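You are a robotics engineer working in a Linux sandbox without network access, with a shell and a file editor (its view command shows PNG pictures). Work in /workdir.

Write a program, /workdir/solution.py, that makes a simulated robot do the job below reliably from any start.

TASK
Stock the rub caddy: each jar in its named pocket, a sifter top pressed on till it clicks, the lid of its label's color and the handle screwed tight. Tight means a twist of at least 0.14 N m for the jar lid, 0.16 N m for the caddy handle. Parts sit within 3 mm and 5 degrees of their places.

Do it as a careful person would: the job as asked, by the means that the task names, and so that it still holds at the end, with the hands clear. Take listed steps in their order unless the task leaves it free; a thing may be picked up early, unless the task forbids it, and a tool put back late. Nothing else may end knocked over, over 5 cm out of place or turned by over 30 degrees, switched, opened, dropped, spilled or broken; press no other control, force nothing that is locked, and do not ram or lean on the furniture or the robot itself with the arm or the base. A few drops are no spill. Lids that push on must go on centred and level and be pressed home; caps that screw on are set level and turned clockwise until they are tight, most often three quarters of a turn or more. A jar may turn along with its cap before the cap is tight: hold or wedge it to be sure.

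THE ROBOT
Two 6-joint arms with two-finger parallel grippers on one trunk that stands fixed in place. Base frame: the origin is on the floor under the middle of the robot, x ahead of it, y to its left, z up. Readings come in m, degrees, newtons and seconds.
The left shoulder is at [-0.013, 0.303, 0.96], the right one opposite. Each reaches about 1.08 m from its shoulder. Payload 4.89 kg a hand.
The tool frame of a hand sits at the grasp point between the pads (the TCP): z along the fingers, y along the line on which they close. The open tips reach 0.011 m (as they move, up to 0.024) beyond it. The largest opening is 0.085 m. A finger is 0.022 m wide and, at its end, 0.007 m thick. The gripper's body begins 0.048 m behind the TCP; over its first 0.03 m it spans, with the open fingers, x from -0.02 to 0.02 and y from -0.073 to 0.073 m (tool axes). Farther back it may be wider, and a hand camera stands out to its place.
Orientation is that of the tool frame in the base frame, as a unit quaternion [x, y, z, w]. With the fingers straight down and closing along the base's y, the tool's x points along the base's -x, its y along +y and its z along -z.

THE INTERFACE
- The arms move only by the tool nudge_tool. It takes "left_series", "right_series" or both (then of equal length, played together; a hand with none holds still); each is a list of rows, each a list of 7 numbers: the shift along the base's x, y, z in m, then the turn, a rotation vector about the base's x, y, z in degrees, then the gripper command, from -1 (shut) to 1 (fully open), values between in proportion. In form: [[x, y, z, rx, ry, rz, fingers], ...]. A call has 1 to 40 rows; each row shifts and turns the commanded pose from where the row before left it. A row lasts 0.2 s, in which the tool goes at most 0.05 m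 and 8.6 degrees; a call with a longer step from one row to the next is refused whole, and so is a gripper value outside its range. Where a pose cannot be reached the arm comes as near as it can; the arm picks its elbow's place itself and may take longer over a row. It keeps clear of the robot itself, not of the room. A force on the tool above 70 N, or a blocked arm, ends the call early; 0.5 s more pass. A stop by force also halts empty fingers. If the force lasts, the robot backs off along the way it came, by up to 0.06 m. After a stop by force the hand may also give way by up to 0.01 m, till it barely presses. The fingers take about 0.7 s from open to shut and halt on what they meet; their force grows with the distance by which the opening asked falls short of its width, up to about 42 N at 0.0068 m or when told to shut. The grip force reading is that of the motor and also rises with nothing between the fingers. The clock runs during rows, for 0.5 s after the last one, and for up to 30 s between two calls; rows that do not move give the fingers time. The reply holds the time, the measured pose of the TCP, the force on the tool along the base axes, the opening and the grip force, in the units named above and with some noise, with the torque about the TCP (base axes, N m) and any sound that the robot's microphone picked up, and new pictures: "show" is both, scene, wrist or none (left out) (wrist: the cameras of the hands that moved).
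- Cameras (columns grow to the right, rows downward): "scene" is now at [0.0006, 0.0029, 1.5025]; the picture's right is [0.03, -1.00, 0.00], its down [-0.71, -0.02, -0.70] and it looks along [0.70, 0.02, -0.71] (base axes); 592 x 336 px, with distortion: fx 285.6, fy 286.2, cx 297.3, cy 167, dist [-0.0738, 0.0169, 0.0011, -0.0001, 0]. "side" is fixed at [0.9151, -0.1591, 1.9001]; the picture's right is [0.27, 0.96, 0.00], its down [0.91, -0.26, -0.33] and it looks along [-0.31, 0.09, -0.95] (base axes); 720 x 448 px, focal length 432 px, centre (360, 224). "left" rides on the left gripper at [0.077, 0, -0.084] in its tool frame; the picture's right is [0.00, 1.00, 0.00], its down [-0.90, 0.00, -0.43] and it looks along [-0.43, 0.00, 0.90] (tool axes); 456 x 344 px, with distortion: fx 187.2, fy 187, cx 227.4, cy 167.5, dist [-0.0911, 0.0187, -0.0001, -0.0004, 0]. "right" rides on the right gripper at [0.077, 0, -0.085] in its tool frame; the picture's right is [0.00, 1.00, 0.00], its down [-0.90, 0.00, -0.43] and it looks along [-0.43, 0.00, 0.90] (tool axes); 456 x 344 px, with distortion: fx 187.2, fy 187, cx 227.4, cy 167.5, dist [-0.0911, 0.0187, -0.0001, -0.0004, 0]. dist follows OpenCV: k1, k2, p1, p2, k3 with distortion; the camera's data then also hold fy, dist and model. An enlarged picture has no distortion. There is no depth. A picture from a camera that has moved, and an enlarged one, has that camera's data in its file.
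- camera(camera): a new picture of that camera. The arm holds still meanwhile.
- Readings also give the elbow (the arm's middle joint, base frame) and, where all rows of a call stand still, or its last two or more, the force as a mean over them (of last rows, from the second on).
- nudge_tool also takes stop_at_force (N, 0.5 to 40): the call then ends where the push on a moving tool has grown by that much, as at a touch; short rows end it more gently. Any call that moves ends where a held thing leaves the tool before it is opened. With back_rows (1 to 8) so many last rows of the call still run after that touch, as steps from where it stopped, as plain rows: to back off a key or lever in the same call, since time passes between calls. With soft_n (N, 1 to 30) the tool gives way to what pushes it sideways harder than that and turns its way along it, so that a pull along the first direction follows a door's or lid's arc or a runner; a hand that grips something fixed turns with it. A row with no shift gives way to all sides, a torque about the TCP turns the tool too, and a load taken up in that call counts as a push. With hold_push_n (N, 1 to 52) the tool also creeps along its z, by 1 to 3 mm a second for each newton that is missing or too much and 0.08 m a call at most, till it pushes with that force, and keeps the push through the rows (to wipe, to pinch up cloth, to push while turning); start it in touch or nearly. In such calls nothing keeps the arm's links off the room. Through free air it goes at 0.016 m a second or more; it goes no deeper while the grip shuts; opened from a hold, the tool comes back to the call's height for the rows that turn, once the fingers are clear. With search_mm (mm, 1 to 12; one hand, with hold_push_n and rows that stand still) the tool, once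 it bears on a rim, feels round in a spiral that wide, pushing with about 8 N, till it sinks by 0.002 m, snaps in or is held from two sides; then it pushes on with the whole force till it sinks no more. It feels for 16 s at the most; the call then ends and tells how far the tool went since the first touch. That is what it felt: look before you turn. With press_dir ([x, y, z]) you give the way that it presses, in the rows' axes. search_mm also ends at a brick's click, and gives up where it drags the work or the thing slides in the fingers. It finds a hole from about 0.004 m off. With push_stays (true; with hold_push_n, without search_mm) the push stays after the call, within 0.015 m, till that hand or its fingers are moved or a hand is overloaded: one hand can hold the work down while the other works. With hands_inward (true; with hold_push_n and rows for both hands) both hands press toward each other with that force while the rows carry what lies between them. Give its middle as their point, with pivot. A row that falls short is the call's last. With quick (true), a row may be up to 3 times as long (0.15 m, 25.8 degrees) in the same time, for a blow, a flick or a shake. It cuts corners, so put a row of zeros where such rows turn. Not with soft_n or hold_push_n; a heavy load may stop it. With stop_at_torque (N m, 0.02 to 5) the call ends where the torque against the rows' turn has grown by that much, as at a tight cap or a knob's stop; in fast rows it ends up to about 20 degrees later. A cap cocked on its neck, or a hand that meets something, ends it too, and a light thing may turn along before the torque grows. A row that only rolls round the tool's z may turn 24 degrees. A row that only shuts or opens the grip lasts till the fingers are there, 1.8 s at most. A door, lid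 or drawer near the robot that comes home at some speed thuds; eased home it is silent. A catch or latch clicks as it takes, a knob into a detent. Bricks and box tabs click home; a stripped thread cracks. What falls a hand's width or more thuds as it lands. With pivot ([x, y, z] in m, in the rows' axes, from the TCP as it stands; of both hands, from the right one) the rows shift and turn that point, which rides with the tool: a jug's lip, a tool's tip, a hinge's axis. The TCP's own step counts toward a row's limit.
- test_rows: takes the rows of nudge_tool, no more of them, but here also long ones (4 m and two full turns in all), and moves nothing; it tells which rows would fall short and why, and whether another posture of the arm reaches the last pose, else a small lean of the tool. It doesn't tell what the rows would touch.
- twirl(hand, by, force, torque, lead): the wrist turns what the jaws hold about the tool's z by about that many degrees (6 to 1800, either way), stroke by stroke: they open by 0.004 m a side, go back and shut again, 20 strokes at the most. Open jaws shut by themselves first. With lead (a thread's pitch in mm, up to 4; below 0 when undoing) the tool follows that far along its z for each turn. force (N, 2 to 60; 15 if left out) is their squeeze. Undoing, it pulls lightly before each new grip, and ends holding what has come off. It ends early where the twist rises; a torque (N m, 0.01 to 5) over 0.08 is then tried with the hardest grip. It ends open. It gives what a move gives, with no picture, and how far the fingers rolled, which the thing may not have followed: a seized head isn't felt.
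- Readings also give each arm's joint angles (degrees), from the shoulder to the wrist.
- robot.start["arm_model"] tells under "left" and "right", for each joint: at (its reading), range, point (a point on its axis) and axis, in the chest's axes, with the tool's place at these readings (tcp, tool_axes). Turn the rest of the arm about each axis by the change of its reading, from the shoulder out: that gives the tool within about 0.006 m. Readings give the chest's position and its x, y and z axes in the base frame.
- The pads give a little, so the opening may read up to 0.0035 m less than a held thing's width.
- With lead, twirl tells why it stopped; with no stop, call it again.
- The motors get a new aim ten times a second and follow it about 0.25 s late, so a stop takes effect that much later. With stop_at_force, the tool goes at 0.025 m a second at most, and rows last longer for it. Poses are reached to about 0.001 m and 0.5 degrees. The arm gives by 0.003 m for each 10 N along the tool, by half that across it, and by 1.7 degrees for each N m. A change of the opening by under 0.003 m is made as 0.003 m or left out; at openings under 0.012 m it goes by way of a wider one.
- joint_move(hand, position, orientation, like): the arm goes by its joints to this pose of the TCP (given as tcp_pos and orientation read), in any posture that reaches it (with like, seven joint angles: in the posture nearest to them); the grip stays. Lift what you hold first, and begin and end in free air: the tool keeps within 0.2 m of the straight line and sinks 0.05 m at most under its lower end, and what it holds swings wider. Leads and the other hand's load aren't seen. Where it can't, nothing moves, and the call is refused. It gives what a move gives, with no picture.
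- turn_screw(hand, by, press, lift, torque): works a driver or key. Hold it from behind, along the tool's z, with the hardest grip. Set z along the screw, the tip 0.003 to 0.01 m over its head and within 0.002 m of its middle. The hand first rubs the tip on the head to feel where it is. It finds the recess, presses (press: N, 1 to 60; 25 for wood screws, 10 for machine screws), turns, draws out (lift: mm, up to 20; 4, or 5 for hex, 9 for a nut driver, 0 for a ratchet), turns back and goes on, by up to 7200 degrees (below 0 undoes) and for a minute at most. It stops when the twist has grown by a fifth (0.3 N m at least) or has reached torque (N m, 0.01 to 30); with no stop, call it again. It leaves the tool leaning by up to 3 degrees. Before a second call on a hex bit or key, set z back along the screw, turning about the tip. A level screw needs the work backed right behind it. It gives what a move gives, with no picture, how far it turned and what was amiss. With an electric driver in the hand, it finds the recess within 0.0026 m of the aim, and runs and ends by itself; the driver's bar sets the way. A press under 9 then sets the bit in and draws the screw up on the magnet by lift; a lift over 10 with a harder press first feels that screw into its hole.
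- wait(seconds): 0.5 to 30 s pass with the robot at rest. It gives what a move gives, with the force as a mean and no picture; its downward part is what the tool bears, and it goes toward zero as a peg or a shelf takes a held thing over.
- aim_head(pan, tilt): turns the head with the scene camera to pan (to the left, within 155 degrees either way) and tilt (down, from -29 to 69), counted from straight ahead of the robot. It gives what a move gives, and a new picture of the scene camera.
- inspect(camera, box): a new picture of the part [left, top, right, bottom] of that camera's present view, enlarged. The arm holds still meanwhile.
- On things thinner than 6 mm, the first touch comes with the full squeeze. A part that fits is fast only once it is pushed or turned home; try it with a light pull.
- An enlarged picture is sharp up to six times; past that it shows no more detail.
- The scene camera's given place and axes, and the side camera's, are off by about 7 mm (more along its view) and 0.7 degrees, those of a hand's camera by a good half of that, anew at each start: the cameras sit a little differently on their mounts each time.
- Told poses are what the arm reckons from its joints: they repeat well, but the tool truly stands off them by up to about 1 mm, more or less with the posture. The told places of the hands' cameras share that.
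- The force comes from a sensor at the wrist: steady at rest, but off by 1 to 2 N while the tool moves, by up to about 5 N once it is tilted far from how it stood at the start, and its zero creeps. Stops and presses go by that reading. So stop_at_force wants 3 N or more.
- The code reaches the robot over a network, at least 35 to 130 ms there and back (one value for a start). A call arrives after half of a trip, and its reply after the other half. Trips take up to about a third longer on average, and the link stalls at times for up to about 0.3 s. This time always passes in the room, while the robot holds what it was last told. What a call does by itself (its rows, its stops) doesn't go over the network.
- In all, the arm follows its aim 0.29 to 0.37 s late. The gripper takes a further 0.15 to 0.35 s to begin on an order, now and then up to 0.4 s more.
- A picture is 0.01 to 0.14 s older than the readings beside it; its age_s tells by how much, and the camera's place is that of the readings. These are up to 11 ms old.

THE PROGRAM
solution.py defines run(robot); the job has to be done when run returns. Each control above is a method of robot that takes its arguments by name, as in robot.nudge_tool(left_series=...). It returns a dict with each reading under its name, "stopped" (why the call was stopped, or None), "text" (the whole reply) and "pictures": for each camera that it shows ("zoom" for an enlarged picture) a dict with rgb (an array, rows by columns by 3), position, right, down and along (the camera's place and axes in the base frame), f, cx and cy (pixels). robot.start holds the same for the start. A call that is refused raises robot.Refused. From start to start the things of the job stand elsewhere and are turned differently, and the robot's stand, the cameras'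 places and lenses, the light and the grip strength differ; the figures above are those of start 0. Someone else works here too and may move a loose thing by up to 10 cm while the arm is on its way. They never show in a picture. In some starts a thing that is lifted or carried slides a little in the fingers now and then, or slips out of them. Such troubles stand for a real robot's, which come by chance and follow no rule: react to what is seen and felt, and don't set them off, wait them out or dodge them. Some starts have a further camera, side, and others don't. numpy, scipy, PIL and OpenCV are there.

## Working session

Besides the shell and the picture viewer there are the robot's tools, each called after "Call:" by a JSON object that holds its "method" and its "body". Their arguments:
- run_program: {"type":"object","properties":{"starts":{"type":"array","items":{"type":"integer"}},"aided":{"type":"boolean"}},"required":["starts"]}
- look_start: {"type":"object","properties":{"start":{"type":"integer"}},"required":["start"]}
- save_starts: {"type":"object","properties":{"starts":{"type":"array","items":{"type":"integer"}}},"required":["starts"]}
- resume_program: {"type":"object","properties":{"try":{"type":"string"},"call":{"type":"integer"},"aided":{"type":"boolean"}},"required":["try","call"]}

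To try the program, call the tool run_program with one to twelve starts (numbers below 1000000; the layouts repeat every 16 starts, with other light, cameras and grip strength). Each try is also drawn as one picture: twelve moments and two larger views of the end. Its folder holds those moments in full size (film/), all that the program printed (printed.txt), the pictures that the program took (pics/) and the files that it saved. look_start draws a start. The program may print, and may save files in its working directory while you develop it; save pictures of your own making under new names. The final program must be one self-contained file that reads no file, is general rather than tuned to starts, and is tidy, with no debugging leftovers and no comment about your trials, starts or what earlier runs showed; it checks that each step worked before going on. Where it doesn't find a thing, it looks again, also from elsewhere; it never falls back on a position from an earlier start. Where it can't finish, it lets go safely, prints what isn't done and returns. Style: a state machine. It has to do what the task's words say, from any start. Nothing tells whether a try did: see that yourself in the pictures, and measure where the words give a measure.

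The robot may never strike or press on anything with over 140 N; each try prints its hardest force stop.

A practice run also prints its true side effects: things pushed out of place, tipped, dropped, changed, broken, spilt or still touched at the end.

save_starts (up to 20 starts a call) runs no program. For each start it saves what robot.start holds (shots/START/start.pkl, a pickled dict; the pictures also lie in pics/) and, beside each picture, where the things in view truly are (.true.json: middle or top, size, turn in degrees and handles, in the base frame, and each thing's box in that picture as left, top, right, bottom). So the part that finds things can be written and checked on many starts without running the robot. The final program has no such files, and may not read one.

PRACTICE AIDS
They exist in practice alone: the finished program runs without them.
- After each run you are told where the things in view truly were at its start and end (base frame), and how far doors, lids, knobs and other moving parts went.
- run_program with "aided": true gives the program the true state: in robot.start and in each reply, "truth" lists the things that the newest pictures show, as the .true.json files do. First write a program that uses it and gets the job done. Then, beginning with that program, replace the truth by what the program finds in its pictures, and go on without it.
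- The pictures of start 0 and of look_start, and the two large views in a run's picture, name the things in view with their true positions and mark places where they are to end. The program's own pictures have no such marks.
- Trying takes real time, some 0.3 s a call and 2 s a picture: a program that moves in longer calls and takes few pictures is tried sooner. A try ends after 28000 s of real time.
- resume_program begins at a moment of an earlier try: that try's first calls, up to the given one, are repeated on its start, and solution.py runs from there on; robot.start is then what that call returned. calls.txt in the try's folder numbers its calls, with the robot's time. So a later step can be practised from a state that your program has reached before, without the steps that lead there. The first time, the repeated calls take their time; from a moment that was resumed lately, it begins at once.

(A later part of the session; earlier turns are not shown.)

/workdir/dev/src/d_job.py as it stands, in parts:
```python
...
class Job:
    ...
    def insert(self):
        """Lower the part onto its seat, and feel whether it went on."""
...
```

```bash
cd /workdir; cat dev/src/b_world.py dev/src/c_truth.py
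```

```text
# ---------------------------------------------------------------------------------------------- the things

# Solids as (round, half length, half width, bottom, top), for keeping clear of them.
SOLIDS = {
    "caddy": [(False, CADDY_SIZE[0] / 2, CADDY_SIZE[1] / 2, 0.0, CADDY_SIZE[2])],
    "jar": [(False, JAR_WIDTH / 2, JAR_WIDTH / 2, 0.0, JAR_SHOULDER), (True, 0.018, 0.018, 0.0, JAR_HEIGHT)],
    "sifter": [(True, SIFTER_RADIUS, SIFTER_RADIUS, 0.0, SIFTER_HEIGHT)],
    "lid": [(True, LID_RADIUS, LID_RADIUS, 0.0, LID_HEIGHT)],
    "handle": [(True, 0.015, 0.015, 0.0, 0.024), (True, 0.008, 0.008, 0.0, 0.133), (True, 0.015, 0.015, 0.108, 0.133)],
}
# Where each part's bottom ends, above the counter.
SEAT_HEIGHT = {"jar": POCKET_FLOOR, "sifter": 0.102, "lid": 0.095, "handle": CADDY_SIZE[2]}
KNOB = 0.1195                        # the middle of the handle's knob, from its foot


@dataclass(eq=False)
class Thing:
    """A part: the middle of its bottom, and its turn. With a pitch of 90 it lies with its bottom towards yaw."""
    kind: str
    at: np.ndarray
    yaw: float = 0.0
    pitch: float = 0.0
    colour: str = ""
    score: float = 0.0

    @property
    def axes(self):
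        return turn(self.yaw, self.pitch)

    @property
    def length(self):
        return max(solid[4] for solid in SOLIDS[self.kind])

    @property
    def radius(self):
        return max(solid[1] for solid in SOLIDS[self.kind])

    @property
    def middle(self):
        return self.point([0.0, 0.0, self.length / 2])

    @property
    def upright(self):
        return abs(self.pitch) < 30.0

    def point(self, offset):
        return self.at + np.asarray(offset) @ self.axes.T

    def gap(self, points):
        """The distance of each point from the thing, below 0 inside it."""
        local = (points - self.at) @ self.axes
        gaps = []
        for is_round, half_x, half_y, bottom, top in SOLIDS[self.kind]:
            sides = ([np.hypot(local[..., 0], local[..., 1]) - half_x] if is_round
                     else [abs(local[..., 0]) - half_x, abs(local[..., 1]) - half_y])
            sides = np.array(sides + [abs(local[..., 2] - (bottom + top) / 2) - (top - bottom) / 2])
            gaps.append(np.linalg.norm(np.maximum(sides, 0), axis=0) + np.minimum(sides.max(axis=0), 0))
        return np.min(gaps, axis=0)

    def spine(self):
        return self.point(np.outer(np.linspace(0, self.length, 7), UP))


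def seat_of(caddy, kind, pocket):
    """The part as it is to end."""
    along = 0.0 if kind == "handle" else POCKET_ALONG[pocket]
    return Thing(kind, caddy.point([along, POCKET_ACROSS, SEAT_HEIGHT[kind]]), caddy.yaw)


@dataclass(frozen=True)
class Grip:
    """How a part sits in the fingers: its bottom in the tool frame, and the tool's tilt at which it is upright."""
    offset: np.ndarray
    lean: float
    width: float

    def pose(self, point, yaw, pitch=0.0):
        return Pose.placing(self.offset, point, yaw, self.lean + pitch)


def grasp(thing, yaw, tilt, spot):
    """The pose and grip that take the thing by its body, or the handle by its "knob" or "shaft"."""
    pitch = thing.pitch if abs(wrap(yaw - thing.yaw)) < 90 else -thing.pitch
    width = {"knob": 2 * HANDLE_RADIUS, "shaft": 0.0155}.get(spot, 2 * thing.radius)
    if thing.kind == "jar" and thing.upright:
        pose = Pose(thing.point([0.0, 0.0, 0.076]), yaw, tilt)
    else:
        held_at = {"knob": KNOB, "shaft": 0.068}.get(spot, 0.066 if thing.kind == "jar" else thing.length / 2)
        centre = thing.point([0.0, 0.0, held_at])
        lying = abs(abs(pitch) - 90) < 30
        lowest = centre[2] - 0.013 if lying else centre[2] - thing.length / 2 + (0.006 if thing.kind == "lid" else 0.002)
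        edge = math.copysign(0.011 if lying else 0.008, tilt) if tilt else 0.0
        height = max(lowest, COUNTER + 0.002) + (0.011 - abs(edge)) * abs(math.sin(math.radians(tilt)))
        pose = Pose.placing(np.array([edge, 0.0, tip_length(width)]), np.array([*centre[:2], height]), yaw, tilt)
    return pose, Grip(pose.offset(thing.at), wrap(tilt - pitch), width)


def hand_outline(opening):
    """Points on the hand's surface in the tool frame, and which of them belong to the pads."""
    tip, half = tip_length(opening), opening / 2
    pads = [(x, side * (half + thick), tip - back) for side in (-1, 1) for x in (-0.011, 0.0, 0.011)
            for back, thick in ((0.0, 0.0), (0.0, 0.007), (0.012, 0.008), (0.025, 0.011), (0.037, 0.015))]
    body = [(x, side * y, z) for side in (-1, 1) for x in (-0.02, 0.0, 0.02)
            for y, z in ((half + 0.030, tip - 0.050), (half + 0.015, tip - 0.046), (0.012, -0.048), (0.0, -0.048))]
    body += [(x, y, z) for x in (-0.012, 0.012) for y in (-0.065, 0.065) for z in (-0.065, -0.09)]
    body += [(*(0.038 * heading(angle)[:2]), z) for angle in range(0, 360, 30) for z in (-0.075, -0.11, -0.15)]
    body += list(itertools.product((0.045, 0.065, 0.083, 0.101), (-0.018, 0.0, 0.018), (-0.12, -0.086)))
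    body += list(itertools.product((-0.053,), (-0.02, 0.02), (-0.125, -0.083)))
    return np.array(pads + body), np.arange(len(pads) + len(body)) < len(pads)


def clearance(side, pose, opening, obstacles, target=None):
    """The least gap between the arm and the counter or the obstacles; -1 if the pose is out of reach."""
    stance = posture(side, pose)
    if stance is None:
        return -1.0
    outline, is_pad = hand_outline(opening)
    points = np.vstack([pose.point(outline), stance.links])
    girth = np.r_[np.zeros(len(outline)), np.full(len(stance.links), 0.055)]
    is_body = np.r_[~is_pad, np.ones(len(stance.links), bool)]
    least = (points[:, 2] - girth - COUNTER)[is_body].min()
    if points[:, 2].min() < COUNTER + 0.001:
        return -1.0
    for thing in obstacles:
        if flat_distance(thing.at, pose.at) < 0.45:
            least = min(least, (thing.gap(points) - girth).min())
    if target is not None:
        least = min(least, (target.gap(points) - girth)[is_body].min())
    return float(least)


# ---------------------------------------------------------------------------------------------- planning

SIDES = ("left", "right")
TILTS = (20.0, 0.0, 30.0, 37.0, 45.0)
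TAKING_ROOM, LEAVING_ROOM = 0.013, 0.007     # how much wider than the part the fingers stand


@dataclass
class Plan:
    """One carry: how the part is taken, and how the hand stands where it is put."""
    side: str
    spot: str
    pick: Pose
    grip: Grip
    goal: Thing
    yaw: float
    cost: float
    seats: bool = True


def tightness(gap):
    """A cost that grows as a gap shrinks."""
    return math.inf if gap < 0.0015 else max(0.0, 0.012 - gap) * 100


def off_heading(side, pose):
    return abs(wrap(pose.yaw - bearing(pose.at - arm_base(side))))


def best_pick(side, thing, tilt, spot, obstacles, lean=None):
    """The cheapest (cost, pose, grip) that takes the thing with this tilt, and with this lean if one is asked."""
    if abs(abs(thing.pitch) - 90) < 30:
        yaws = thing.yaw + np.array([0.0, 180.0])
    else:
        yaws = thing.yaw + np.arange(0.0, 360.0, 90.0 if thing.kind == "jar" else 12.0)
    best = (math.inf, None, None)
    for yaw in yaws:
        pose, grip = grasp(thing, yaw, tilt, spot)
        if lean is not None and abs(wrap(grip.lean - lean)) > 15:
            continue
        cost = off_heading(side, pose) / 150
        if cost < best[0] and posture(side, pose.shifted(0.035 * UP)):
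            cost += tightness(clearance(side, pose, grip.width + TAKING_ROOM, obstacles, thing))
            if cost < best[0]:
                best = (cost, pose, grip)
    return best


def stroke_range(side, grip, goal, yaw, obstacles):
    """The yaws round this one through which the hand can turn a seated cap or handle."""
    def free(angle):
        return (clearance(side, grip.pose(goal.at, angle), grip.width + LEAVING_ROOM, obstacles) > 0.002
                and posture(side, grip.pose(goal.at + 0.008 * UP, angle)).slack > 0.005
                if posture(side, grip.pose(goal.at + 0.008 * UP, angle)) else False)
    low = high = yaw
    while yaw - low < 100 and free(low - 5):
        low -= 5
    while high - yaw < 100 and free(high + 5):
        high += 5
    return low, high


def best_put(side, grip, goal, obstacles, seats):
    """The cheapest (cost, yaw) with which the hand brings the held part to goal."""
    if not seats:
        yaws = np.arange(0.0, 360.0, 30.0) if goal.upright else [goal.yaw]
    elif goal.kind == "jar":
        yaws = goal.yaw + np.arange(0.0, 360.0, 90.0)
    else:
        yaws = goal.yaw + np.array([side + swing for side in (90.0, 270.0) for swing in (0, -12, 12, -24, 24, -36, 36)])
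    best = (math.inf, None)
    for yaw in yaws:
        pose = grip.pose(goal.at, yaw, goal.pitch)
        above = posture(side, pose.shifted((0.032 if goal.kind != "sifter" else 0.02) * UP))
        cost = off_heading(side, pose) / 150 + (abs(wrap(yaw - goal.yaw - 90, 180)) / 100 if seats else 0.0)
        if above is None or cost >= best[0]:
            continue
        cost += max(0.0, 0.02 - above.slack) * 30 + tightness(clearance(side, pose, grip.width + LEAVING_ROOM, obstacles))
        if cost < best[0]:
            best = (cost, yaw)
    if seats and best[1] is not None and goal.kind in ("lid", "handle"):
        low, high = stroke_range(side, grip, goal, best[1], obstacles)
        best = (best[0] + (40 / (high - low) if high - low >= 45 else math.inf), best[1])
    return best


def plan_seating(thing, goal, obstacles):
    """The cheapest single carry that seats the thing, or None."""
    best = None
    lying = abs(abs(thing.pitch) - 90) < 30
    if not lying and not thing.upright:
        return None
    spot = "knob" if thing.kind == "handle" else "body"
    for side, lean in itertools.product(SIDES, (45.0, 37.0) if lying else TILTS):
        tilt = lean - 90 if lying else lean
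        cost, pick, grip = best_pick(side, thing, tilt, spot, obstacles, lean)
        cost += abs(lean - (45 if lying else 20)) / 60
        if cost < (best.cost if best else math.inf):
            more, yaw = best_put(side, grip, goal, obstacles, True)
            if cost + more < (best.cost if best else math.inf):
                best = Plan(side, spot, pick, grip, goal, yaw, cost + more)
    return best


def plan_shifting(thing, spots, obstacles, usable):
    """A carry to the best free spot of the counter at which usable(thing there) holds, or None."""
    spot = "shaft" if thing.kind == "handle" else "body"
    lying = abs(abs(thing.pitch) - 90) < 30
    tilts = TILTS + (-20.0, -30.0) if thing.upright or thing.kind == "handle" else (-45.0,)
    picks = [(side, tilt, *best_pick(side, thing, tilt, spot, obstacles)) for side in SIDES for tilt in tilts]
    picks = sorted((pick for pick in picks if pick[3]), key=lambda pick: pick[2] + abs(pick[1]) / 60)[:4]
    for place, (side, tilt, cost, pick, grip) in itertools.product(spots, picks):
        for goal in resting(thing, place, side, tilt - grip.lean, lying):
            if min(other.gap(goal.spine()).min() for other in obstacles) < thing.radius + 0.03:
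                continue
            more, yaw = best_put(side, grip, goal, obstacles, False)
            if more < 1.2 and usable(replace(goal, yaw=yaw)):
                return Plan(side, spot, pick, grip, replace(goal, yaw=yaw), yaw, cost + more, seats=False)
    return None


def resting(thing, place, side, pitch, lying):
    """Ways to leave the thing at place: the handle lying, any other part a quarter turn nearer to upright."""
    ahead = bearing(place - arm_base(side))
    if thing.kind == "handle":
        pitch, yaws = math.copysign(90.0, wrap(pitch)), ahead + np.array([0.0, 45, -45, 90, -90, 135, -135])
    elif thing.upright or lying:
        return [replace(thing, at=place, pitch=0.0)]
    else:
        pitch, yaws = -90.0, [ahead]
    return [replace(thing, at=place + thing.radius * UP - turn(yaw, pitch)[:, 2] * thing.length / 2, yaw=yaw, pitch=pitch)
            for yaw in yaws]


import pickle
LOG=[]
def things(T):
    out=[]
    for t in T:
        n=t['name']; c=np.array(t.get('centre',[0,0,0]),float); b=np.array([c[0],c[1],t.get('foot_top_z',[0])[0]])
        if n=='rub caddy': out.append(Thing('caddy',b,t['yaw']))
        elif 'rub jar' in n: out.append(Thing('jar',b,t['yaw'],colour={'beef':'red','pork':'blue','chicken':'yellow','lamb':'green'}[n.split()[0]]))
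        elif n=='jar lid': out.append(Thing('lid',b))
        elif n=='sifter top': out.append(Thing('sifter',b))
        elif n=='caddy handle': out.append(Thing('handle',c+.0665*heading(t['yaw']),t['yaw'],90.))
    return out
class Eyes:
    def __init__(s,robot): s.robot=robot; s.mounts={}; s.n=0; s.handle=None
    def pocket_name(s,p): return NAMES[p]
    def pocket_colour(s,p): return ('red','blue','yellow','green')[p]
    def log(s,tag,hand,r,key,**k):
        p=dict(r['pictures'][key]); p['rgb']=cv2.imencode('.png',p['rgb'])[1]
        pickle.dump(dict(tag=tag,side=hand.side if hand else None,pic=p,reply={a:b for a,b in r.items() if a not in('pictures','text')},**k),open('log%03d.pkl'%s.n,'wb')); s.n+=1
    def shot(s,tag,hand,**k):
        r=s.robot.camera(camera=hand.side); s.log(tag,hand,r,hand.side,**k); s.pic=r['pictures'][hand.side]; return r
    def px(s,p,P):
        d=np.asarray(P)-p['position']; z=d@p['along']; x=d@p['right']/z; y=d@p['down']/z; r=x*x+y*y; k=1+p['dist'][0]*r+p['dist'][1]*r*r
        return np.array([p['f']*x*k+p['cx'],p['fy']*y*k+p['cy']]),z
    def zoom(s,tag,hand,P,rad,**k):
        r=s.robot.camera(camera=hand.side); p=r['pictures'][hand.side]; s.log(tag+'_full',hand,r,hand.side,**k)
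        c,z=s.px(p,P); h=rad*p['f']/z; w=h*456/344
        c=np.clip(c,[w,h],[456-w,344-h])
        z=s.robot.inspect(camera=hand.side,box=[int(c[0]-w),int(c[1]-h),int(c[0]+w),int(c[1]+h)]); z.setdefault('truth',r['truth']); s.log(tag,hand,z,'zoom',full_truth=r['truth'],**k); return r
    def find_caddy(s,hands):
        r=s.robot.camera(camera='scene'); s.log('scene',None,r,'scene')
        return [t for t in things(r['truth']+s.robot.start['truth']) if t.kind=='caddy'][0]
    def calibrate(s,hand,caddy):
        s.mounts[hand.side]=1
        facing = caddy.yaw + 90 if heading(caddy.yaw + 90) @ caddy.at > 0 else caddy.yaw - 90
        u=heading(facing+90)*np.clip((arm_base(hand.side)-caddy.at)@heading(facing+90),-.1,.1)
        for sw,tilt,op,z in((-35,10,.085,.21),(35,10,.044,.21),(0,30,.02,.18)):
            hand.travel(within_reach(hand.side,Pose(caddy.at+u+z*UP-.04*heading(facing+sw),facing+sw,tilt)),COUNTER+.2,opening=op)
            s.zoom('calib',hand,hand.point([0,0,0]),max(.03,op*.55),opening=op)
    def view(s,hand):
        r=s.shot('survey',hand); return r
    def caddy_in(s,views,caddy): return [t for v in views for t in things(v['truth']) if t.kind=='caddy'][0]
    def colour(s,p,t):
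        c,z=s.px(p,t.point([0,0,.02])); c=c.round().astype(int)
        if not(0<=c[0]<456 and 0<=c[1]<344): return ''
        r,g,b=p['rgb'][c[1],c[0]].astype(float); m={'red':r-1.3*max(g,b),'green':g-max(r,b),'blue':b-max(r,g),'yellow':min(r,g)-b-30}
        k=max(m,key=m.get); return k if m[k]>15 else ''
    def parts_in(s,views,fixed):
        out=[]
        for v in views:
            for t in things(v['truth']):
                if t.kind=='caddy' or t.at[2]>.915 and fixed[0].gap(t.at[None])[0]<.09 and t.kind!='handle' or t.at[2]<.85: continue
                if t.kind=='lid':
                    t.colour=s.colour(list(v['pictures'].values())[0],t)
                    if not t.colour: continue
                if not any(o.kind==t.kind and flat_distance(o.middle,t.middle)<.01 for o in out): out.append(t)
        print('found',[(t.kind,t.colour) for t in out] if len(out)!=13 else 13); return out
    def refresh(s,hand,loose,fixed):
        r=s.shot('above',hand); return False
    def measure(s,hand,part):
        r=s.zoom('part',hand,part.middle,.045 if part.kind!='handle' else .085,kind=part.kind,colour=part.colour,at=part.at,yaw=part.yaw,pitch=part.pitch)
        c=[t for t in things(r['truth']) if t.kind==part.kind and flat_distance(t.middle,part.middle)<.02]
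        if not c: return None
        t=c[0]
        if t.kind=='handle':
            y=min((t.yaw+k*90 for k in range(4)),key=lambda y:abs(wrap(y-(part.yaw if part.pitch>0 else part.yaw+180))))
            if abs(wrap(y-part.yaw,180))>8: y=part.yaw if part.pitch>0 else part.yaw+180
            m=t.middle; m[2]=max(m[2],.92); t=Thing('handle',m+.0665*heading(y),y,90.)
            if part.pitch<0: t.yaw+=180; t.pitch=-90.
        return t
    def measure_grip(s,hand,part,grip):
        held=Thing(part.kind,hand.point(grip.offset),hand.pose.yaw,hand.pose.tilt-grip.lean)
        r=s.zoom('grip',hand,held.middle,{'jar':.05,'handle':.075}.get(part.kind,.03),kind=part.kind,colour=part.colour,offset=grip.offset,lean=grip.lean)
        c=[t for t in r['truth'] if 'centre' in t and np.linalg.norm(np.array(t['centre'])-held.middle)<.02]
        if c:
            e=np.array(c[0]['centre'])-held.middle; print('      in hand',part.kind,(e*1e3).round(1),'tilt',c[0]['tilt'])
            if np.linalg.norm(e)>.0012: return replace(grip,offset=grip.offset+e@hand.pose.axes)
    def measure_seat(s,hand,caddy,step,obstacles):
        g=seat_of(caddy,step.kind,step.pocket)
        r=s.zoom('seat',hand,g.at+{'jar':.024,'sifter':-.035,'lid':.016,'handle':.01}[step.kind]*UP,{'lid':.035,'sifter':.045}.get(step.kind,.07),kind=step.kind,pocket=step.pocket,caddy=(caddy.at,caddy.yaw))
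        T=things(r['truth']); c=[t for t in T if t.kind=='caddy'][0]; caddy.at,caddy.yaw=c.at,c.yaw
        g=seat_of(caddy,step.kind,step.pocket)
        if step.kind in('sifter','lid'):
            j=[t for t in T if t.kind==('jar' if step.kind=='sifter' else 'sifter') and flat_distance(t.at,g.at)<.01 and t.at[2]<1.02]
            if not j: return None
            g.at[:2]=j[0].at[:2]
        return g
    def is_seated(s,hand,caddy,step,obstacles):
        g=seat_of(caddy,step.kind,step.pocket)
        r=s.zoom('check',hand,g.middle,{'jar':.055,'handle':.09}.get(step.kind,.04),kind=step.kind,pocket=step.pocket,caddy=(caddy.at,caddy.yaw))
        T=things(r['truth']); c=[t for t in T if t.kind=='caddy'][0]; print('      caddy',c.at,c.yaw,[(t['centre'],t['foot_top_z'],t['tilt']) for t in r['truth'] if 'centre' in t and np.linalg.norm(np.array(t['centre'])-g.middle)<.005 ])
        return True
```

```bash
cd /workdir; cat dev/src/d_job.py
```

```text
# ---------------------------------------------------------------------------------------------- the job

TRAVEL_FLOOR = COUNTER + 0.140       # nothing that is carried hangs lower than this
DOWN = [0.0, 0.0, -1.0]
TIGHT = 0.27                         # N m; the sensor's scatter leaves this well over what is asked
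# Where a part's bottom is, above its seat, when it first meets what it goes on and when it is well on it.
MEETS = {"jar": 0.024, "sifter": 0.007, "lid": 0.016, "handle": 0.014}
ENTERED = {"jar": 0.003, "sifter": 0.004, "lid": 0.009, "handle": 0.009}
# Shifts of the aim (ahead, to the left) for tries after the first.
AIM_SHIFTS = 0.0014 * np.array([(0, 0), (0, 0), (0, 1), (0, -1), (1, 0), (-1, 0), (1, 1.5), (1, -1.5), (-1, 1.5), (-1, -1.5)])


@dataclass(eq=False)
class Step:
    kind: str
    pocket: int
    done: bool = False
    setbacks: int = 0


class Job:
    """The state machine. Each state is a method that returns the next one."""

    def __init__(self, robot):
        self.robot = robot
        self.hands = {side: Hand(robot, side) for side in SIDES}
        self.eyes = Eyes(robot)
        self.steps = [Step(kind, pocket) for kind in ("jar", "sifter", "lid") for pocket in range(4)] + [Step("handle", 0)]
        self.hand = None                 # the hand at work; the other one is parked
        self.caddy = None
        self.loose = []                  # the parts that lie about
        self.area = None                 # outline of the part of the counter that they came from
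        self.step = self.part = self.plan = self.grip = self.goal = None
        self.aims = 0
        self.searches = 0

    def run(self):
        state = self.find_caddy
        while state:
            state = state()

    # ------------------------------------------------------------------ bookkeeping

    def title(self, step):
        return "the handle" if step.kind == "handle" else f"the {step.kind} of pocket {self.eyes.pocket_name(step.pocket)}"

    def say(self, text):
        print(f"[{max(hand.reply['t'] for hand in self.hands.values()):5.0f} s] {text}")

    def setback(self, text):
        self.step.setbacks += 1
        self.say(f"{self.title(self.step)}: {text}")

    def obstacles(self, without=None, full=False):
        seated = [seat_of(self.caddy, step.kind, step.pocket) for step in self.steps
                  if step.done or full and step.kind != "handle"]
        return [self.caddy] + seated + [thing for thing in self.loose if thing is not without]

    def open_steps(self):
        """The steps that are due: those of the earliest kind that can still be tried."""
        for kind, needs in (("jar", None), ("sifter", "jar"), ("lid", "sifter"), ("handle", None)):
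            ready = {step.pocket for step in self.steps if step.kind == needs and step.done}
            steps = [step for step in self.steps if step.kind == kind and not step.done and step.setbacks < 7
                     and (needs is None or step.pocket in ready)]
            if steps:
                return steps
        return []

    def parts_for(self, step):
        colour = self.eyes.pocket_colour(step.pocket) if step.kind in ("jar", "lid") else ""
        return [thing for thing in self.loose if (thing.kind, thing.colour) == (step.kind, colour)]

    def free_spots(self, thing):
        """Places of the counter to leave a thing at, the handiest first."""
        middle = np.mean(self.area, axis=0)
        spots = [np.array([*(middle + shift), COUNTER]) for shift in itertools.product(np.arange(-0.4, 0.41, 0.025), repeat=2)
                 if cv2.pointPolygonTest(self.area, tuple(map(float, middle + shift)), True) > thing.length / 2 * (thing.kind == "handle")]
        others = self.obstacles(thing)
        room = np.min([other.gap(np.array(spots) + 0.005 * UP) for other in others], axis=0) if spots else []
        ranked = [(flat_distance(spot, middle) - 4 * min(gap, 0.085), index) for index, (spot, gap) in enumerate(zip(spots, room)) if gap > 0.05]
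        return [spots[index] for _, index in sorted(ranked)[:30]]

    # ------------------------------------------------------------------ moves that several states share

    def park(self, hand):
        place = arm_base(hand.side) + [0.30, 0.0, 0.31]
        hand.travel(Pose(place, 0.0, 0.0), place[2])

    def use(self, side):
        if self.hand is not self.hands[side]:
            if self.hand:
                self.park(self.hand)
            self.hand = self.hands[side]
        if side not in self.eyes.mounts:
            self.eyes.calibrate(self.hand, self.caddy)
        return self.hand

    def carry(self, pose):
        """Take the held part to pose, over everything on the counter. False if it is lost on the way."""
        hangs = max(0.03, float(np.linalg.norm(self.grip.offset)))
        arrived = self.hand.travel(pose, TRAVEL_FLOOR + hangs)
        return arrived and self.holding()

    def holding(self):
        return abs(self.hand.width - self.grip.width) < 0.005

    def let_go(self):
        self.hand.grip(self.grip.width + LEAVING_ROOM)
        self.hand.sync()

    def rise(self, height):
        self.hand.travel(self.hand.pose.shifted(height * UP), 0.0)

    # ------------------------------------------------------------------ states

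    def find_caddy(self):
        for hand in self.hands.values():
            self.park(hand)
        self.caddy = self.eyes.find_caddy(self.hands)
        if self.caddy is None:
            self.say("the caddy is nowhere to be seen")
            return self.finish
        return self.survey

    def survey(self, wide=False):
        """Look over the counter round the caddy and list the loose parts."""
        views = []
        for side, pose in survey_poses(self.caddy, wide, self.hand.side if self.hand else None):
            hand = self.use(side)
            hand.travel(pose, pose.at[2], opening=SHUT)
            views.append(self.eyes.view(hand))
        self.caddy = self.eyes.caddy_in(views, self.caddy) or self.caddy
        self.loose = self.eyes.parts_in(views, self.obstacles()[:len(self.obstacles()) - len(self.loose)])
        if self.area is None:
            corners = self.caddy.point(np.array(list(itertools.product((-0.5, 0.5), (-0.5, 0.5), (0,)))) * CADDY_SIZE)
            points = np.vstack([corners] + [thing.middle for thing in self.loose])[:, :2]
            self.area = cv2.convexHull(points.astype(np.float32))[:, 0]
        return self.choose

    def search(self):
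        return self.survey(wide=True)

    def choose(self):
        """Pick the next carry."""
        steps = self.open_steps()
        if not steps:
            return self.finish
        if not any(step.done for step in self.steps) and self.plan_clearing(steps[0]):
            return self.fetch
        pairs = [(step, part) for step in steps for part in self.parts_for(step)]
        if not pairs:
            self.step = steps[0]
            self.setback("not found, looking again")
            self.step.setbacks += 2
            return self.search
        for relay in (False, True):
            options = []
            for step, part in pairs:
                if step.kind == "sifter" and step is not pairs[0][0] and not relay and options:
                    break
                plan = self.plan_for(step, part, relay)
                if plan:
                    switch = 0.4 * (self.hand.side != plan.side)
                    options.append((plan.cost + switch + step.setbacks, len(options), step, part, plan))
            if options:
                self.step, self.part, self.plan = min(options)[2:]
                return self.fetch
        self.step = pairs[0][0]
        self.setback("the hands cannot get at it")
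        self.step.setbacks += 2
        return self.search

    def plan_for(self, step, part, relay):
        goal = seat_of(self.caddy, step.kind, step.pocket)
        obstacles = self.obstacles(part)
        if not relay:
            return plan_seating(part, goal, obstacles)
        upside_down = abs(part.pitch) > 120
        return plan_shifting(part, self.free_spots(part), obstacles, lambda there: upside_down or plan_seating(there, goal, obstacles))

    def plan_clearing(self, step):
        """Plan to move a part that the jars would shut in, while the caddy is still empty."""
        for part in self.loose:
            if part.kind == "jar" or flat_distance(part.middle, self.caddy.at) > 0.33 or step.setbacks > 2:
                continue
            shut_in = self.obstacles(part, full=True)
            shut_in = [thing for thing in shut_in if thing not in self.loose]
            if not reachable(part, shut_in):
                plan = plan_shifting(part, self.free_spots(part), self.obstacles(part), lambda there: reachable(there, shut_in))
                if plan:
                    self.step, self.part, self.plan = step, part, plan
                    return True
        return False

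    def fetch(self):
        """Go to the part, measure it from close by, and take it."""
        plan, part = self.plan, self.part
        hand = self.use(plan.side)
        opening = plan.grip.width + TAKING_ROOM
        hover = plan.pick.shifted((0.058 if part.kind == "jar" else 0.045) * UP)
        above = replace(hover, at=np.array([*hover.at[:2], TRAVEL_FLOOR + 0.06]))
        hand.travel(above, above.at[2], opening=opening)
        if self.eyes.refresh(hand, self.loose, self.obstacles()[:len(self.obstacles()) - len(self.loose)]):
            self.say("something has been moved")
            return self.choose
        if not hand.travel(hover, 0.0):
            self.setback("the hand met something on its way")
            return self.survey
        seen = self.eyes.measure(hand, part)
        if seen is None:
            self.setback("the part is not where it was")
            return self.survey
        moved = flat_distance(seen.middle, part.middle)
        yaw = plan.pick.yaw + (wrap(seen.yaw - part.yaw, 90.0) if part.kind == "jar" or not part.upright else 0.0)
        part.at, part.yaw, part.pitch = seen.at, seen.yaw, seen.pitch
        if moved > 0.008:
            self.step.setbacks += 0.5
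            return self.choose
        pick, self.grip = grasp(part, yaw, plan.pick.tilt, plan.spot)
        hand.travel(pick.shifted((hand.pose.at[2] - pick.at[2] - 0.01) * UP), 0.0)
        if not hand.move(pick, step=0.005, stop_at_force=7):
            self.setback("the fingers met something on the way down")
            self.rise(0.06)
            return self.survey
        hand.grip(SHUT)
        if not self.holding():
            self.setback(f"the fingers closed to {hand.width * 1000:.0f} mm")
            hand.grip(opening)
            self.rise(0.06)
            return self.survey
        at, axes = hand.measured()
        self.grip = replace(self.grip, offset=(part.at - at) @ axes * [1, 0, 1])
        self.loose.remove(part)
        self.aims = 0
        return self.aim if plan.seats else self.put_down

    def aim(self):
        """Bring the part near its seat and measure both."""
        step, hand = self.step, self.hand
        goal = seat_of(self.caddy, step.kind, step.pocket)
        gap = MEETS[step.kind] + (0.014 if step.kind in ("jar", "handle") else 0.045)
        look = self.grip.pose(goal.at + gap * UP, self.plan.yaw, max(0.0, 20.0 - self.grip.lean))
        if not (self.carry(look) if self.aims == 0 else hand.travel(look, 0.0) and self.holding()):
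            return self.lost
        grip = self.eyes.measure_grip(hand, self.part, self.grip)
        self.goal = self.eyes.measure_seat(hand, self.caddy, step, self.obstacles())
        if self.goal is None:
            self.setback("its seat is not where it was")
            return self.set_aside
        self.grip = grip or self.grip
        seated = self.grip.pose(self.goal.at, self.plan.yaw)
        if clearance(hand.side, seated, self.grip.width + LEAVING_ROOM, self.obstacles()) < 0.0005:
            self.setback("the part has slid too far in the fingers")
            return self.set_aside
        return self.insert

    def insert(self):
        """Lower the part onto its seat, and feel whether it went on."""
        kind, hand, grip = self.step.kind, self.hand, self.grip
        yaw = self.plan.yaw + (wrap(self.goal.yaw - self.plan.yaw, 90.0) if kind == "jar" else 0.0)
        ahead = heading(yaw)
        seat = self.goal.at + AIM_SHIFTS[self.aims] @ np.array([ahead, heading(yaw + 90)])
        rim = seat + MEETS[kind] * UP
        if kind in ("sifter", "lid"):
            # With its near edge dipped, a cap hooks round the neck and draws it to the middle as it is levelled.
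            way = [grip.pose(rim + 0.001 * (forward * ahead + up * UP), yaw, dip) for forward, up, dip in (
                (-4, 10, 12), (-4, 4, 12), (-4, 1.2, 12), (-2, 1.2, 12), (0, 1.2, 12), (2, 1.1, 12), (2, 0.8, 12),
                (2, -0.3, 8), (1.5, -1.3, 4), (1, -2.2, 0), (0, -3, 0))]
            hand.travel(way[0], 0.0)
            hand.play(way)
        else:
            above = grip.pose(rim + 0.005 * UP, yaw)
            hand.travel(above, 0.0)
            for _ in range(2):
                if flat_distance(hand.point(grip.offset), rim) > 0.0005:
                    hand.sync()
                    hand.move(above)
        hand.move(grip.pose(seat - 0.002 * UP, yaw), step=0.003, stop_at_force=10 if kind == "jar" else 5)
        if not self.holding():
            return self.lost
        height = hand.point(grip.offset)[2] - seat[2]
        if height < ENTERED[kind]:
            return {"jar": self.check, "sifter": self.press}.get(kind, self.screw)
        self.say(f"{self.title(self.step)}: stopped {height * 1000:.1f} mm above its seat")
        hand.move(hand.pose.shifted((MEETS[kind] + 0.008 - min(height, MEETS[kind])) * UP), step=0.006)
        self.aims += 1
        if self.aims < len(AIM_SHIFTS):
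            return self.aim
        self.setback("it does not go on")
        self.step.setbacks += 2
        return self.set_aside

    def press(self):
        """Press the sifter till it clicks."""
        hand = self.hand
        for force in (24, 32):
            hand.move(hand.pose.shifted(-0.022 * UP), step=0.0015, stop_at_force=force)
            if "snap" in hand.reply["text"] or "click" in hand.reply["text"]:
                return self.check
        self.setback("no click")
        return self.check

    def screw(self):
        """Turn the lid or handle clockwise, stroke by stroke, till it is tight."""
        hand, grip = self.hand, self.grip
        axis = hand.point(grip.offset)
        yaw = hand.unwound(hand.pose).yaw
        low, high = stroke_range(hand.side, grip, replace(self.goal, at=np.array([*axis[:2], self.goal.at[2]])), yaw, self.obstacles())
        if yaw - low < 60:
            hand.move(grip.pose(axis, high), offset=grip.offset)
        turned = 0.0
        while turned < (2400 if self.step.kind == "handle" else 1000):
            start = hand.pose.yaw
            free = hand.move(grip.pose(np.array([*axis[:2], hand.point(grip.offset)[2]]), low), angle=5.0, offset=grip.offset,
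                             hold_push_n=7, press_dir=DOWN, stop_at_torque=0.2)
            turned += max(10.0, start - hand.pose.yaw)
            if not self.holding():
                return self.lost
            axis[2] = min(axis[2], hand.point(grip.offset)[2])
            self.let_go()
            if not free and self.tighten(axis, low):
                self.say(f"{self.title(self.step)}: tight after {turned:.0f} degrees")
                return self.check
            hand.move(grip.pose(axis, high), offset=grip.offset)
            hand.grip(SHUT)
        self.setback("it does not get tight")
        return self.check

    def twist(self, axis):
        """The torque about the vertical through axis."""
        hand = self.hand
        return float(hand.read("wrist_torque")[2] + np.cross(hand.read("tcp_pos") - axis, hand.read("ft_force"))[2])

    def tighten(self, axis, low):
        """Turn on in small steps; true if the twist, against that of the open hand, shows it to be tight."""
        hand, grip = self.hand, self.grip
        hand.move(grip.pose(axis, max(hand.pose.yaw, low + 25)), offset=grip.offset)
        yaw, idle = hand.pose.yaw, self.twist(axis)
        hand.grip(SHUT)
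        for _ in range(10):
            yaw -= 2.0
            hand.move(grip.pose(axis, yaw), offset=grip.offset)
            twist = self.twist(axis)
            if twist - idle > TIGHT + 0.03:
                break
        self.let_go()
        self.say(f"   twist {twist - idle:.2f} / {twist - self.twist(axis):.2f}")
        return twist - self.twist(axis) > TIGHT - 0.04

    def check(self):
        """Let go, and see whether the part sits as it should."""
        step, hand = self.step, self.hand
        if hand.opening == SHUT:
            self.let_go()
        self.rise(0.055)
        if self.eyes.is_seated(hand, self.caddy, step, self.obstacles()):
            step.done = True
            self.say(f"{self.title(step)}: done")
            return self.choose
        self.setback("it does not sit as it should")
        return self.survey

    def set_aside(self):
        """Find a free place for the held part."""
        part, hand = self.part, self.hand
        for place in self.free_spots(part):
            for goal in resting(part, place, hand.side, -90.0, True):
                if min(other.gap(goal.spine()).min() for other in self.obstacles()) > part.radius + 0.02:
                    _, yaw = best_put(hand.side, self.grip, goal, self.obstacles(), False)
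                    if yaw is not None:
                        self.plan = replace(self.plan, goal=replace(goal, yaw=yaw), yaw=yaw, seats=False)
                        return lambda: self.put_down() and self.survey
        pitch = self.plan.pick.tilt - self.plan.grip.lean
        self.plan = replace(self.plan, goal=replace(part, yaw=self.plan.pick.yaw, pitch=pitch), yaw=self.plan.pick.yaw)
        return lambda: self.put_down() and self.survey

    def put_down(self):
        """Leave the held part on the counter."""
        hand, goal = self.hand, self.plan.goal
        if not self.carry(self.grip.pose(goal.at + 0.025 * UP, goal.yaw, goal.pitch)):
            return self.lost
        self.grip = self.eyes.measure_grip(hand, self.part, self.grip) or self.grip
        hand.move(self.grip.pose(goal.at - 0.001 * UP, goal.yaw, goal.pitch), step=0.004, stop_at_force=4)
        self.let_go()
        self.rise(0.05)
        self.loose.append(goal)
        return self.choose

    def lost(self):
        """The part has left the fingers, or the hand has met something."""
        if self.holding():
            self.setback("the hand met something on its way")
            self.rise(0.04)
            return self.set_aside
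        self.setback("the part has slipped out of the fingers")
        self.rise(0.05)
        return self.survey

    def finish(self):
        if self.hand:
            self.park(self.hand)
        undone = [self.title(step) for step in self.steps if not step.done]
        self.say("not done: " + ", ".join(undone) if undone else "the caddy is stocked")
        return None


def reachable(thing, obstacles):
    spot = "shaft" if thing.kind == "handle" else "body"
    return any(best_pick(side, thing, tilt, spot, obstacles)[0] < 1.6 for tilt in TILTS for side in SIDES)


def survey_poses(caddy, wide, side_at_work):
    """(side, pose) pairs from which the hand cameras see the counter round the caddy."""
    facing = caddy.yaw + 90 if heading(caddy.yaw + 90) @ caddy.at > 0 else caddy.yaw - 90
    places = [(-0.12, along, 0.0) for along in (-0.24, 0.0, 0.24)]
    if wide:
        places = [(-0.20, -0.36, -15.0), (-0.05, -0.14, -10.0), (-0.24, 0.0, 0.0), (-0.05, 0.14, 10.0), (-0.20, 0.36, 15.0)]
    if side_at_work == "left":
        places.reverse()
    poses = []
    for ahead, along, swing in places:
        wish = Pose(caddy.at + ahead * heading(facing) + along * heading(facing + 90) + 0.30 * UP, facing + swing, 0.0)
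        misses = {side: flat_distance(within_reach(side, wish).at, wish.at) + (posture(side, within_reach(side, wish)) is None)
                  - 0.04 * (side == side_at_work) for side in SIDES}
        side_at_work = min(SIDES, key=misses.get)
        poses.append((side_at_work, within_reach(side_at_work, wish)))
    return poses


def run(robot):
    Job(robot).run()
```

```bash
cd /workdir; ls runs | tail -8; cat runs/017_start12/printed.txt | cut -c1-200; ls runs/017_start12 | head -20; ls runs/017_start12/film
```

```text
013_start13
014_start10
015_start10
016_start10
017_start0
017_start12
017_start6
017_start8
found 13
      in hand jar [ 0.2 -0.4 -0. ] tilt 0
      caddy [ 0.921 -0.149  0.91 ] 89.0 [([0.912, -0.284, 0.97], [0.922, 1.019], 0)]
[   66 s] the jar of pocket BEEF: done
      in hand jar [1.2 0.4 0.4] tilt 0
      caddy [ 0.921 -0.149  0.91 ] 89.0 [([0.915, -0.091, 0.97], [0.922, 1.019], 0)]
[   91 s] the jar of pocket CHICKEN: done
      in hand jar [ 0.8 -0.1 -0. ] tilt 0
      caddy [ 0.921 -0.149  0.91 ] 89.0 [([0.913, -0.206, 0.97], [0.922, 1.019], 0)]
[  115 s] the jar of pocket PORK: done
      in hand jar [-0.3 -0.1  0.4] tilt 0
      caddy [ 0.921 -0.149  0.91 ] 89.0 [([0.917, -0.014, 0.97], [0.922, 1.019], 0)]
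[  137 s] the jar of pocket LAMB: done
      in hand sifter [-1.1 -0.3  0.6] tilt 0
      caddy [ 0.921 -0.149  0.91 ] 89.0 [([0.912, -0.284, 1.017], [1.012, 1.021], 0)]
[  164 s] the sifter of pocket BEEF: done
      in hand sifter [ 0.2 -0.2  0.3] tilt 0
      caddy [ 0.921 -0.149  0.91 ] 89.0 [([0.913, -0.206, 1.017], [1.012, 1.021], 0)]
[  189 s] the sifter of pocket PORK: done
      in hand sifter [-0.2  0.6 -0.2] tilt 0
      caddy [ 0.921 -0.149  0.91 ] 89.0 []
[  216 s] the sifter of pocket CHICKEN: done
      in hand sifter [1.1 1.3 0.4] tilt 1
      caddy [ 0.921 -0.149  0.91 ] 89.0 [([0.916, -0.014, 1.017], [1.012, 1.021], 0)]
[  250 s] the sifter of pocket LAMB: done
      in hand lid [-0.1  0.3  0.4] tilt 0
[  316 s]    twist 0.04 / 0.04
[  346 s]    twist 0.05 / 0.03
[  364 s]    twist 0.51 / 0.52
[  364 s] the lid of pocket BEEF: tight after 406 degrees
      caddy [ 0.921 -0.149  0.91 ] 89.0 [([0.911, -0.284, 1.015], [1.005, 1.025], 0), ([0.911, -0.284, 1.017], [1.012, 1.021], 0)]
[  366 s] the lid of pocket BEEF: done
      in hand lid [0.7 0.7 0.4] tilt 0
[  425 s]    twist 0.06 / 0.04
[  456 s]    twist -0.03 / -0.05
[  476 s]    twist 0.49 / 0.49
[  476 s] the lid of pocket PORK: tight after 408 degrees
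      caddy [ 0.921 -0.149  0.91 ] 89.0 [([0.913, -0.206, 1.015], [1.005, 1.025], 0), ([0.913, -0.206, 1.017], [1.012, 1.021], 0)]
[  477 s] the lid of pocket PORK: done
      in hand lid [ 0.4 -0.7  0.5] tilt 0
[  491 s] the lid of pocket CHICKEN: its seat is not where it was
      in hand lid [-0.1  0.4 -0.1] tilt 0
found [('lid', 'yellow'), ('lid', 'green'), ('handle', '')]
      in hand lid [-0.   0.4  0.6] tilt 0
[  578 s]    twist 0.06 / 0.07
[  626 s]    twist 0.39 / 0.42
[  626 s] the lid of pocket LAMB: tight after 425 degrees
      caddy [ 0.946 -0.146  0.91 ] 101.0 [([0.913, -0.015, 1.017], [1.012, 1.021], 0), ([0.913, -0.015, 1.015], [1.005, 1.025], 0)]
[  628 s] the lid of pocket LAMB: done
      in hand lid [ 0.1 -0.   0. ] tilt 0
[  641 s] the lid of pocket CHICKEN: its seat is not where it was
      in hand lid [ 0.  -0.  -0.5] tilt 0
found [('lid', 'yellow'), ('handle', '')]
      in hand lid [0.4 0.4 0. ] tilt 0
[  682 s] the lid of pocket CHICKEN: its seat is not where it was
      in hand lid [0.3 0.5 0.4] tilt 0
found [('lid', 'yellow'), ('handle', '')]
      in hand lid [ 0.1  0.3 -0.4] tilt 0
[  723 s] the lid of pocket CHICKEN: its seat is not where it was
      in hand lid [-0.2  0.3 -0.3] tilt 0
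found [('lid', 'yellow'), ('handle', '')]
      in hand lid [-0.2  0.7  0.3] tilt 0
[  763 s] the lid of pocket CHICKEN: its seat is not where it was
      in hand lid [ 0.3  0.7 -0. ] tilt 0
found [('lid', 'yellow'), ('handle', '')]
      in hand lid [-0.5 -0.4  0.1] tilt 0
[  805 s] the lid of pocket CHICKEN: its seat is not where it was
      in hand lid [-0.5  0.4 -0.5] tilt 0
found [('lid', 'yellow'), ('handle', '')]
      in hand lid [ 0.2  0.1 -0. ] tilt 1
[  846 s] the lid of pocket CHICKEN: its seat is not where it was
      in hand lid [0.3 0.7 3.2] tilt 1
found [('lid', 'yellow'), ('handle', '')]
      in hand handle [0.2 0.5 0.1] tilt 1
[  912 s]    twist 0.15 / 0.08
[  938 s]    twist -0.03 / -0.02
[  963 s]    twist 0.01 / 0.02
[  988 s]    twist 0.02 / 0.04
[ 1014 s]    twist 0.01 / -0.01
[ 1040 s]    twist -0.01 / -0.04
[ 1065 s]    twist 0.11 / 0.05
[ 1090 s]    twist 0.07 / 0.04
[ 1115 s]    twist 0.13 / 0.04
[ 1140 s]    twist 0.08 / 0.06
[ 1168 s]    twist 0.04 / 0.07
[ 1194 s]    twist 0.05 / 0.05
[ 1221 s]    twist -0.02 / 0.06
[ 1243 s]    twist 0.34 / 0.39
[ 1243 s] the handle: tight after 1168 degrees
      caddy [ 0.947 -0.145  0.91 ] 101.0 [([0.94, -0.147, 1.013], [0.946, 1.079], 0)]
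[ 1244 s] the handle: done
[ 1250 s] not done: the lid of pocket CHICKEN
calls.txt
film
film.png
log000.pkl
log001.pkl
log002.pkl
log003.pkl
log004.pkl
log005.pkl
log006.pkl
log007.pkl
log008.pkl
log009.pkl
log010.pkl
log011.pkl
log012.pkl
log013.pkl
log014.pkl
log015.pkl
log016.pkl
00_0s.png
01_47s.png
02_81s.png
03_134s.png
04_192s.png
05_307s.png
06_421s.png
07_612s.png
08_715s.png
09_883s.png
10_1031s.png
11_1250s.png
```

```bash
cd /workdir; cat runs/017_start0/printed.txt | cut -c1-160 | tail -60; head -c 1500 runs/017_start0/calls.txt
```

```text
[   92 s] the jar of pocket PORK: done
      in hand jar [ 0.4 -0.7  0. ] tilt 0
      caddy [ 0.891 -0.1    0.91 ] -90.0 [([0.898, -0.158, 0.97], [0.922, 1.019], 0)]
[  116 s] the jar of pocket CHICKEN: done
      in hand jar [ 1.  -0.2 -3. ] tilt 5
      caddy [ 0.892 -0.1    0.91 ] -90.0 [([0.9, -0.235, 0.97], [0.922, 1.019], 0)]
[  142 s] the jar of pocket LAMB: done
      in hand jar [0.1 0.2 0.2] tilt 0
      caddy [ 0.892 -0.1    0.91 ] -90.0 [([0.9, 0.034, 0.97], [0.922, 1.019], 0)]
[  174 s] the jar of pocket BEEF: done
      in hand sifter [ 0.3 -0.6  0.1] tilt 0
      caddy [ 0.892 -0.1    0.91 ] -90.0 [([0.899, 0.034, 1.017], [1.012, 1.021], 0)]
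[  202 s] the sifter of pocket BEEF: done
      in hand sifter [-0.2 -0.7  0.4] tilt 1
      caddy [ 0.892 -0.1    0.91 ] -90.0 [([0.9, -0.043, 1.017], [1.012, 1.021], 0)]
[  235 s] the sifter of pocket PORK: done
      in hand sifter [ 1.  -0.8  0.4] tilt 0
      caddy [ 0.892 -0.1    0.91 ] -90.0 [([0.9, -0.158, 1.017], [1.012, 1.021], 0)]
[  260 s] the sifter of pocket CHICKEN: done
      in hand sifter [ 0.3 -0.6  0.6] tilt 0
      caddy [ 0.892 -0.1    0.91 ] -90.0 [([0.9, -0.235, 1.017], [1.012, 1.021], 0)]
[  284 s] the sifter of pocket LAMB: done
      in hand lid [-0.  -0.3  0.2] tilt 0
[  371 s]    twist 0.72 / 0.75
[  371 s] the lid of pocket LAMB: tight after 443 degrees
      caddy [ 0.892 -0.1    0.91 ] -90.0 [([0.9, -0.235, 1.017], [1.012, 1.021], 0), ([0.9, -0.235, 1.015], [1.005, 1.025], 0)]
[  372 s] the lid of pocket LAMB: done
      in hand lid [-0.  -0.4 -0.5] tilt 1
[  458 s]    twist 0.63 / 0.63
[  458 s] the lid of pocket CHICKEN: tight after 450 degrees
      caddy [ 0.843 -0.149  0.91 ] -17.0 [([0.901, -0.159, 1.017], [1.012, 1.021], 0), ([0.901, -0.159, 1.015], [1.005, 1.025], 0)]
[  459 s] the lid of pocket CHICKEN: done
[  478 s] the lid of pocket BEEF: the hand met something on its way
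found [('lid', 'red'), ('handle', ''), ('lid', 'blue')]
      in hand lid [ 0.9 -0.  -0.5] tilt 0
[  566 s]    twist 0.61 / 0.61
[  566 s] the lid of pocket BEEF: tight after 452 degrees
      caddy [ 0.845 -0.149  0.91 ] -17.0 [([0.718, -0.103, 1.015], [1.005, 1.025], 0), ([0.718, -0.103, 1.017], [1.012, 1.021], 0)]
[  567 s] the lid of pocket BEEF: done
      in hand lid [ 0.9  1.  -0.7] tilt 1
[  657 s]    twist 0.10 / 0.11
[  674 s]    twist 0.32 / 0.26
[  674 s] the lid of pocket PORK: tight after 422 degrees
      caddy [ 0.845 -0.149  0.91 ] -17.0 [([0.792, -0.125, 1.017], [1.012, 1.021], 0), ([0.792, -0.125, 1.015], [1.005, 1.025], 0)]
[  676 s] the lid of pocket PORK: done
[  686 s] the handle: the fingers met something on the way down
found [('handle', '')]
[  705 s] the handle: the fingers met something on the way down
found [('handle', '')]
[  725 s] the handle: the fingers met something on the way down
found [('handle', '')]
[  744 s] the handle: the fingers met something on the way down
found [('handle', '')]
[  763 s] the handle: the fingers met something on the way down
found [('handle', '')]
[  782 s] the handle: the fingers met something on the way down
found [('handle', '')]
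[  801 s] the handle: the fingers met something on the way down
found [('handle', '')]
[  816 s] not done: the handle
1 3.4 s nudge_tool
2 5.8 s nudge_tool
3 5.8 s camera
4 9.9 s nudge_tool
5 9.9 s camera
6 10.0 s inspect
7 13.0 s nudge_tool
8 13.0 s camera
9 13.1 s inspect
10 15.7 s nudge_tool
11 15.7 s camera
12 15.8 s inspect
13 18.6 s nudge_tool
14 18.6 s camera
15 21.6 s nudge_tool
16 21.6 s camera
17 25.8 s nudge_tool
18 30.9 s nudge_tool
19 30.9 s camera
20 31.0 s inspect
21 34.2 s nudge_tool
22 34.2 s camera
23 34.3 s inspect
24 37.8 s nudge_tool
25 37.9 s camera
26 37.9 s inspect
27 40.7 s nudge_tool
28 40.8 s camera
29 45.2 s nudge_tool
30 50.2 s nudge_tool
31 50.2 s camera
32 52.0 s nudge_tool
33 52.0 s camera
34 52.1 s inspect
35 53.3 s nudge_tool
36 55.6 s nudge_tool
37 57.8 s nudge_tool
38 62.0 s nudge_tool
39 62.0 s camera
40 62.1 s inspect
41 64.2 s nudge_tool
42 65.9 s nudge_tool
43 67.2 s nudge_tool
44 70.7 s nudge_tool
45 70.7 s camera
46 72.1 s nudge_tool
47 72.2 s camera
48 72.2 s inspect
49 73.4 s nudge_tool
50 76.2 s nudge_tool
51 78.1 s nudge_tool
52 82.1 s nudge_tool
53 82.1 s camera
54 82.2 s inspect
55 82.3 s camera
56 82.3 s inspect
57 83.5 s nudge_tool
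58 84.5 s nudge_tool
59 85.4 s nudge_tool
60 88.5 s nudge_tool
61 90.1 s nudge_tool
62 91.5 s nudge_tool
63 91.5 s camera
64 91.6 s inspect
65 95.0 s nudge_tool
66 95.0 s camera
67 96.4 s nudge_tool
68 96.5 s camera
69 96.5 s inspect
70 97.7 s nudge_tool
71 100.5 s nudge_tool
72 102.5 s nudge_tool
73 106.3 s nudge_tool
74 106.3 s camera
75 106.4 s inspect
76 106.5 s camera
77 106.5 s inspect
78 107.7 s nudge_tool
7
```

```bash
cd /workdir; cat > dev/logs.py <<'E'
import pickle,glob,cv2,numpy as np
def load(run):
    out=[]
    for f in sorted(glob.glob(f'/workdir/runs/{run}/log*.pkl')):
        d=pickle.load(open(f,'rb')); d['pic']['rgb']=cv2.imdecode(d['pic']['rgb'],1); d['file']=f; d['n']=len(out); out.append(d)
    return out
def sheet(imgs,name,cols=4,w=456,labels=None):
    h=int(w*344/456); ims=[]
    for i,im in enumerate(imgs):
        im=cv2.resize(np.ascontiguousarray(im[:,:,::-1]),(w,h),interpolation=cv2.INTER_AREA if im.shape[1]>w else cv2.INTER_CUBIC)
        if labels: cv2.putText(im,str(labels[i]),(4,14),0,.45,(0,0,0),3); cv2.putText(im,str(labels[i]),(4,14),0,.45,(255,255,255),1)
        ims.append(im)
    while len(ims)%cols: ims.append(np.zeros((h,w,3),np.uint8))
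    cv2.imwrite('/workdir/view/'+name+'.png',np.vstack([np.hstack(ims[i:i+cols]) for i in range(0,len(ims),cols)]))
E
python -c "
import sys; sys.path.insert(0,'dev')
from logs import *
L=load('017_start12')
S=[d for d in L if 190<d['reply'].get('t',0)<235]
print([(d['n'],d['tag'],round(d['reply']['t'])) for d in S])
print(S[2]['reply'].keys())
for d in S:
    print(d['n'],d['tag'],[(t['name'],t['centre'],t.get('tilt')) for t in d['reply']['truth'] if 'chicken' in t['name'] and 'centre' in t], d['reply'][d['side']+'_width'])
sheet([d['pic']['rgb'] for d in S[:12]],'a',labels=[(d['n'],d['tag']) for d in S[:12]])
"
```

```text
[]Traceback (most recent call last):
  File "<string>", line 7, in <module>
    print(S[2]['reply'].keys())
          ~^^^
IndexError: list index out of range
```

View /workdir/view/a.png

```text
The path /workdir/view/a.png does not exist. Please provide a valid path.
```

```bash
cd /workdir; python -c "
import sys; sys.path.insert(0,'dev')
from logs import *
L=load('017_start12')
print(len(L))
print([(d['n'],d['tag'],d['reply'].get('t')) for d in L][:30])
print(L[2]['reply'].keys()); print(L[5]['reply'].keys())
"
```

```text
208
[(0, 'scene', None), (1, 'calib_full', None), (2, 'calib', None), (3, 'calib_full', None), (4, 'calib', None), (5, 'calib_full', None), (6, 'calib', None), (7, 'survey', None), (8, 'survey', None), (9, 'calib_full', None), (10, 'calib', None), (11, 'calib_full', None), (12, 'calib', None), (13, 'calib_full', None), (14, 'calib', None), (15, 'survey', None), (16, 'above', None), (17, 'part_full', None), (18, 'part', None), (19, 'grip_full', None), (20, 'grip', None), (21, 'seat_full', None), (22, 'seat', None), (23, 'check_full', None), (24, 'check', None), (25, 'above', None), (26, 'part_full', None), (27, 'part', None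), (28, 'grip_full', None), (29, 'grip', None)]
dict_keys(['stopped', '2.00 times; it has an f, cx and cy of its own', 'truth'])
dict_keys(['stopped', 'taken', 'truth'])
```

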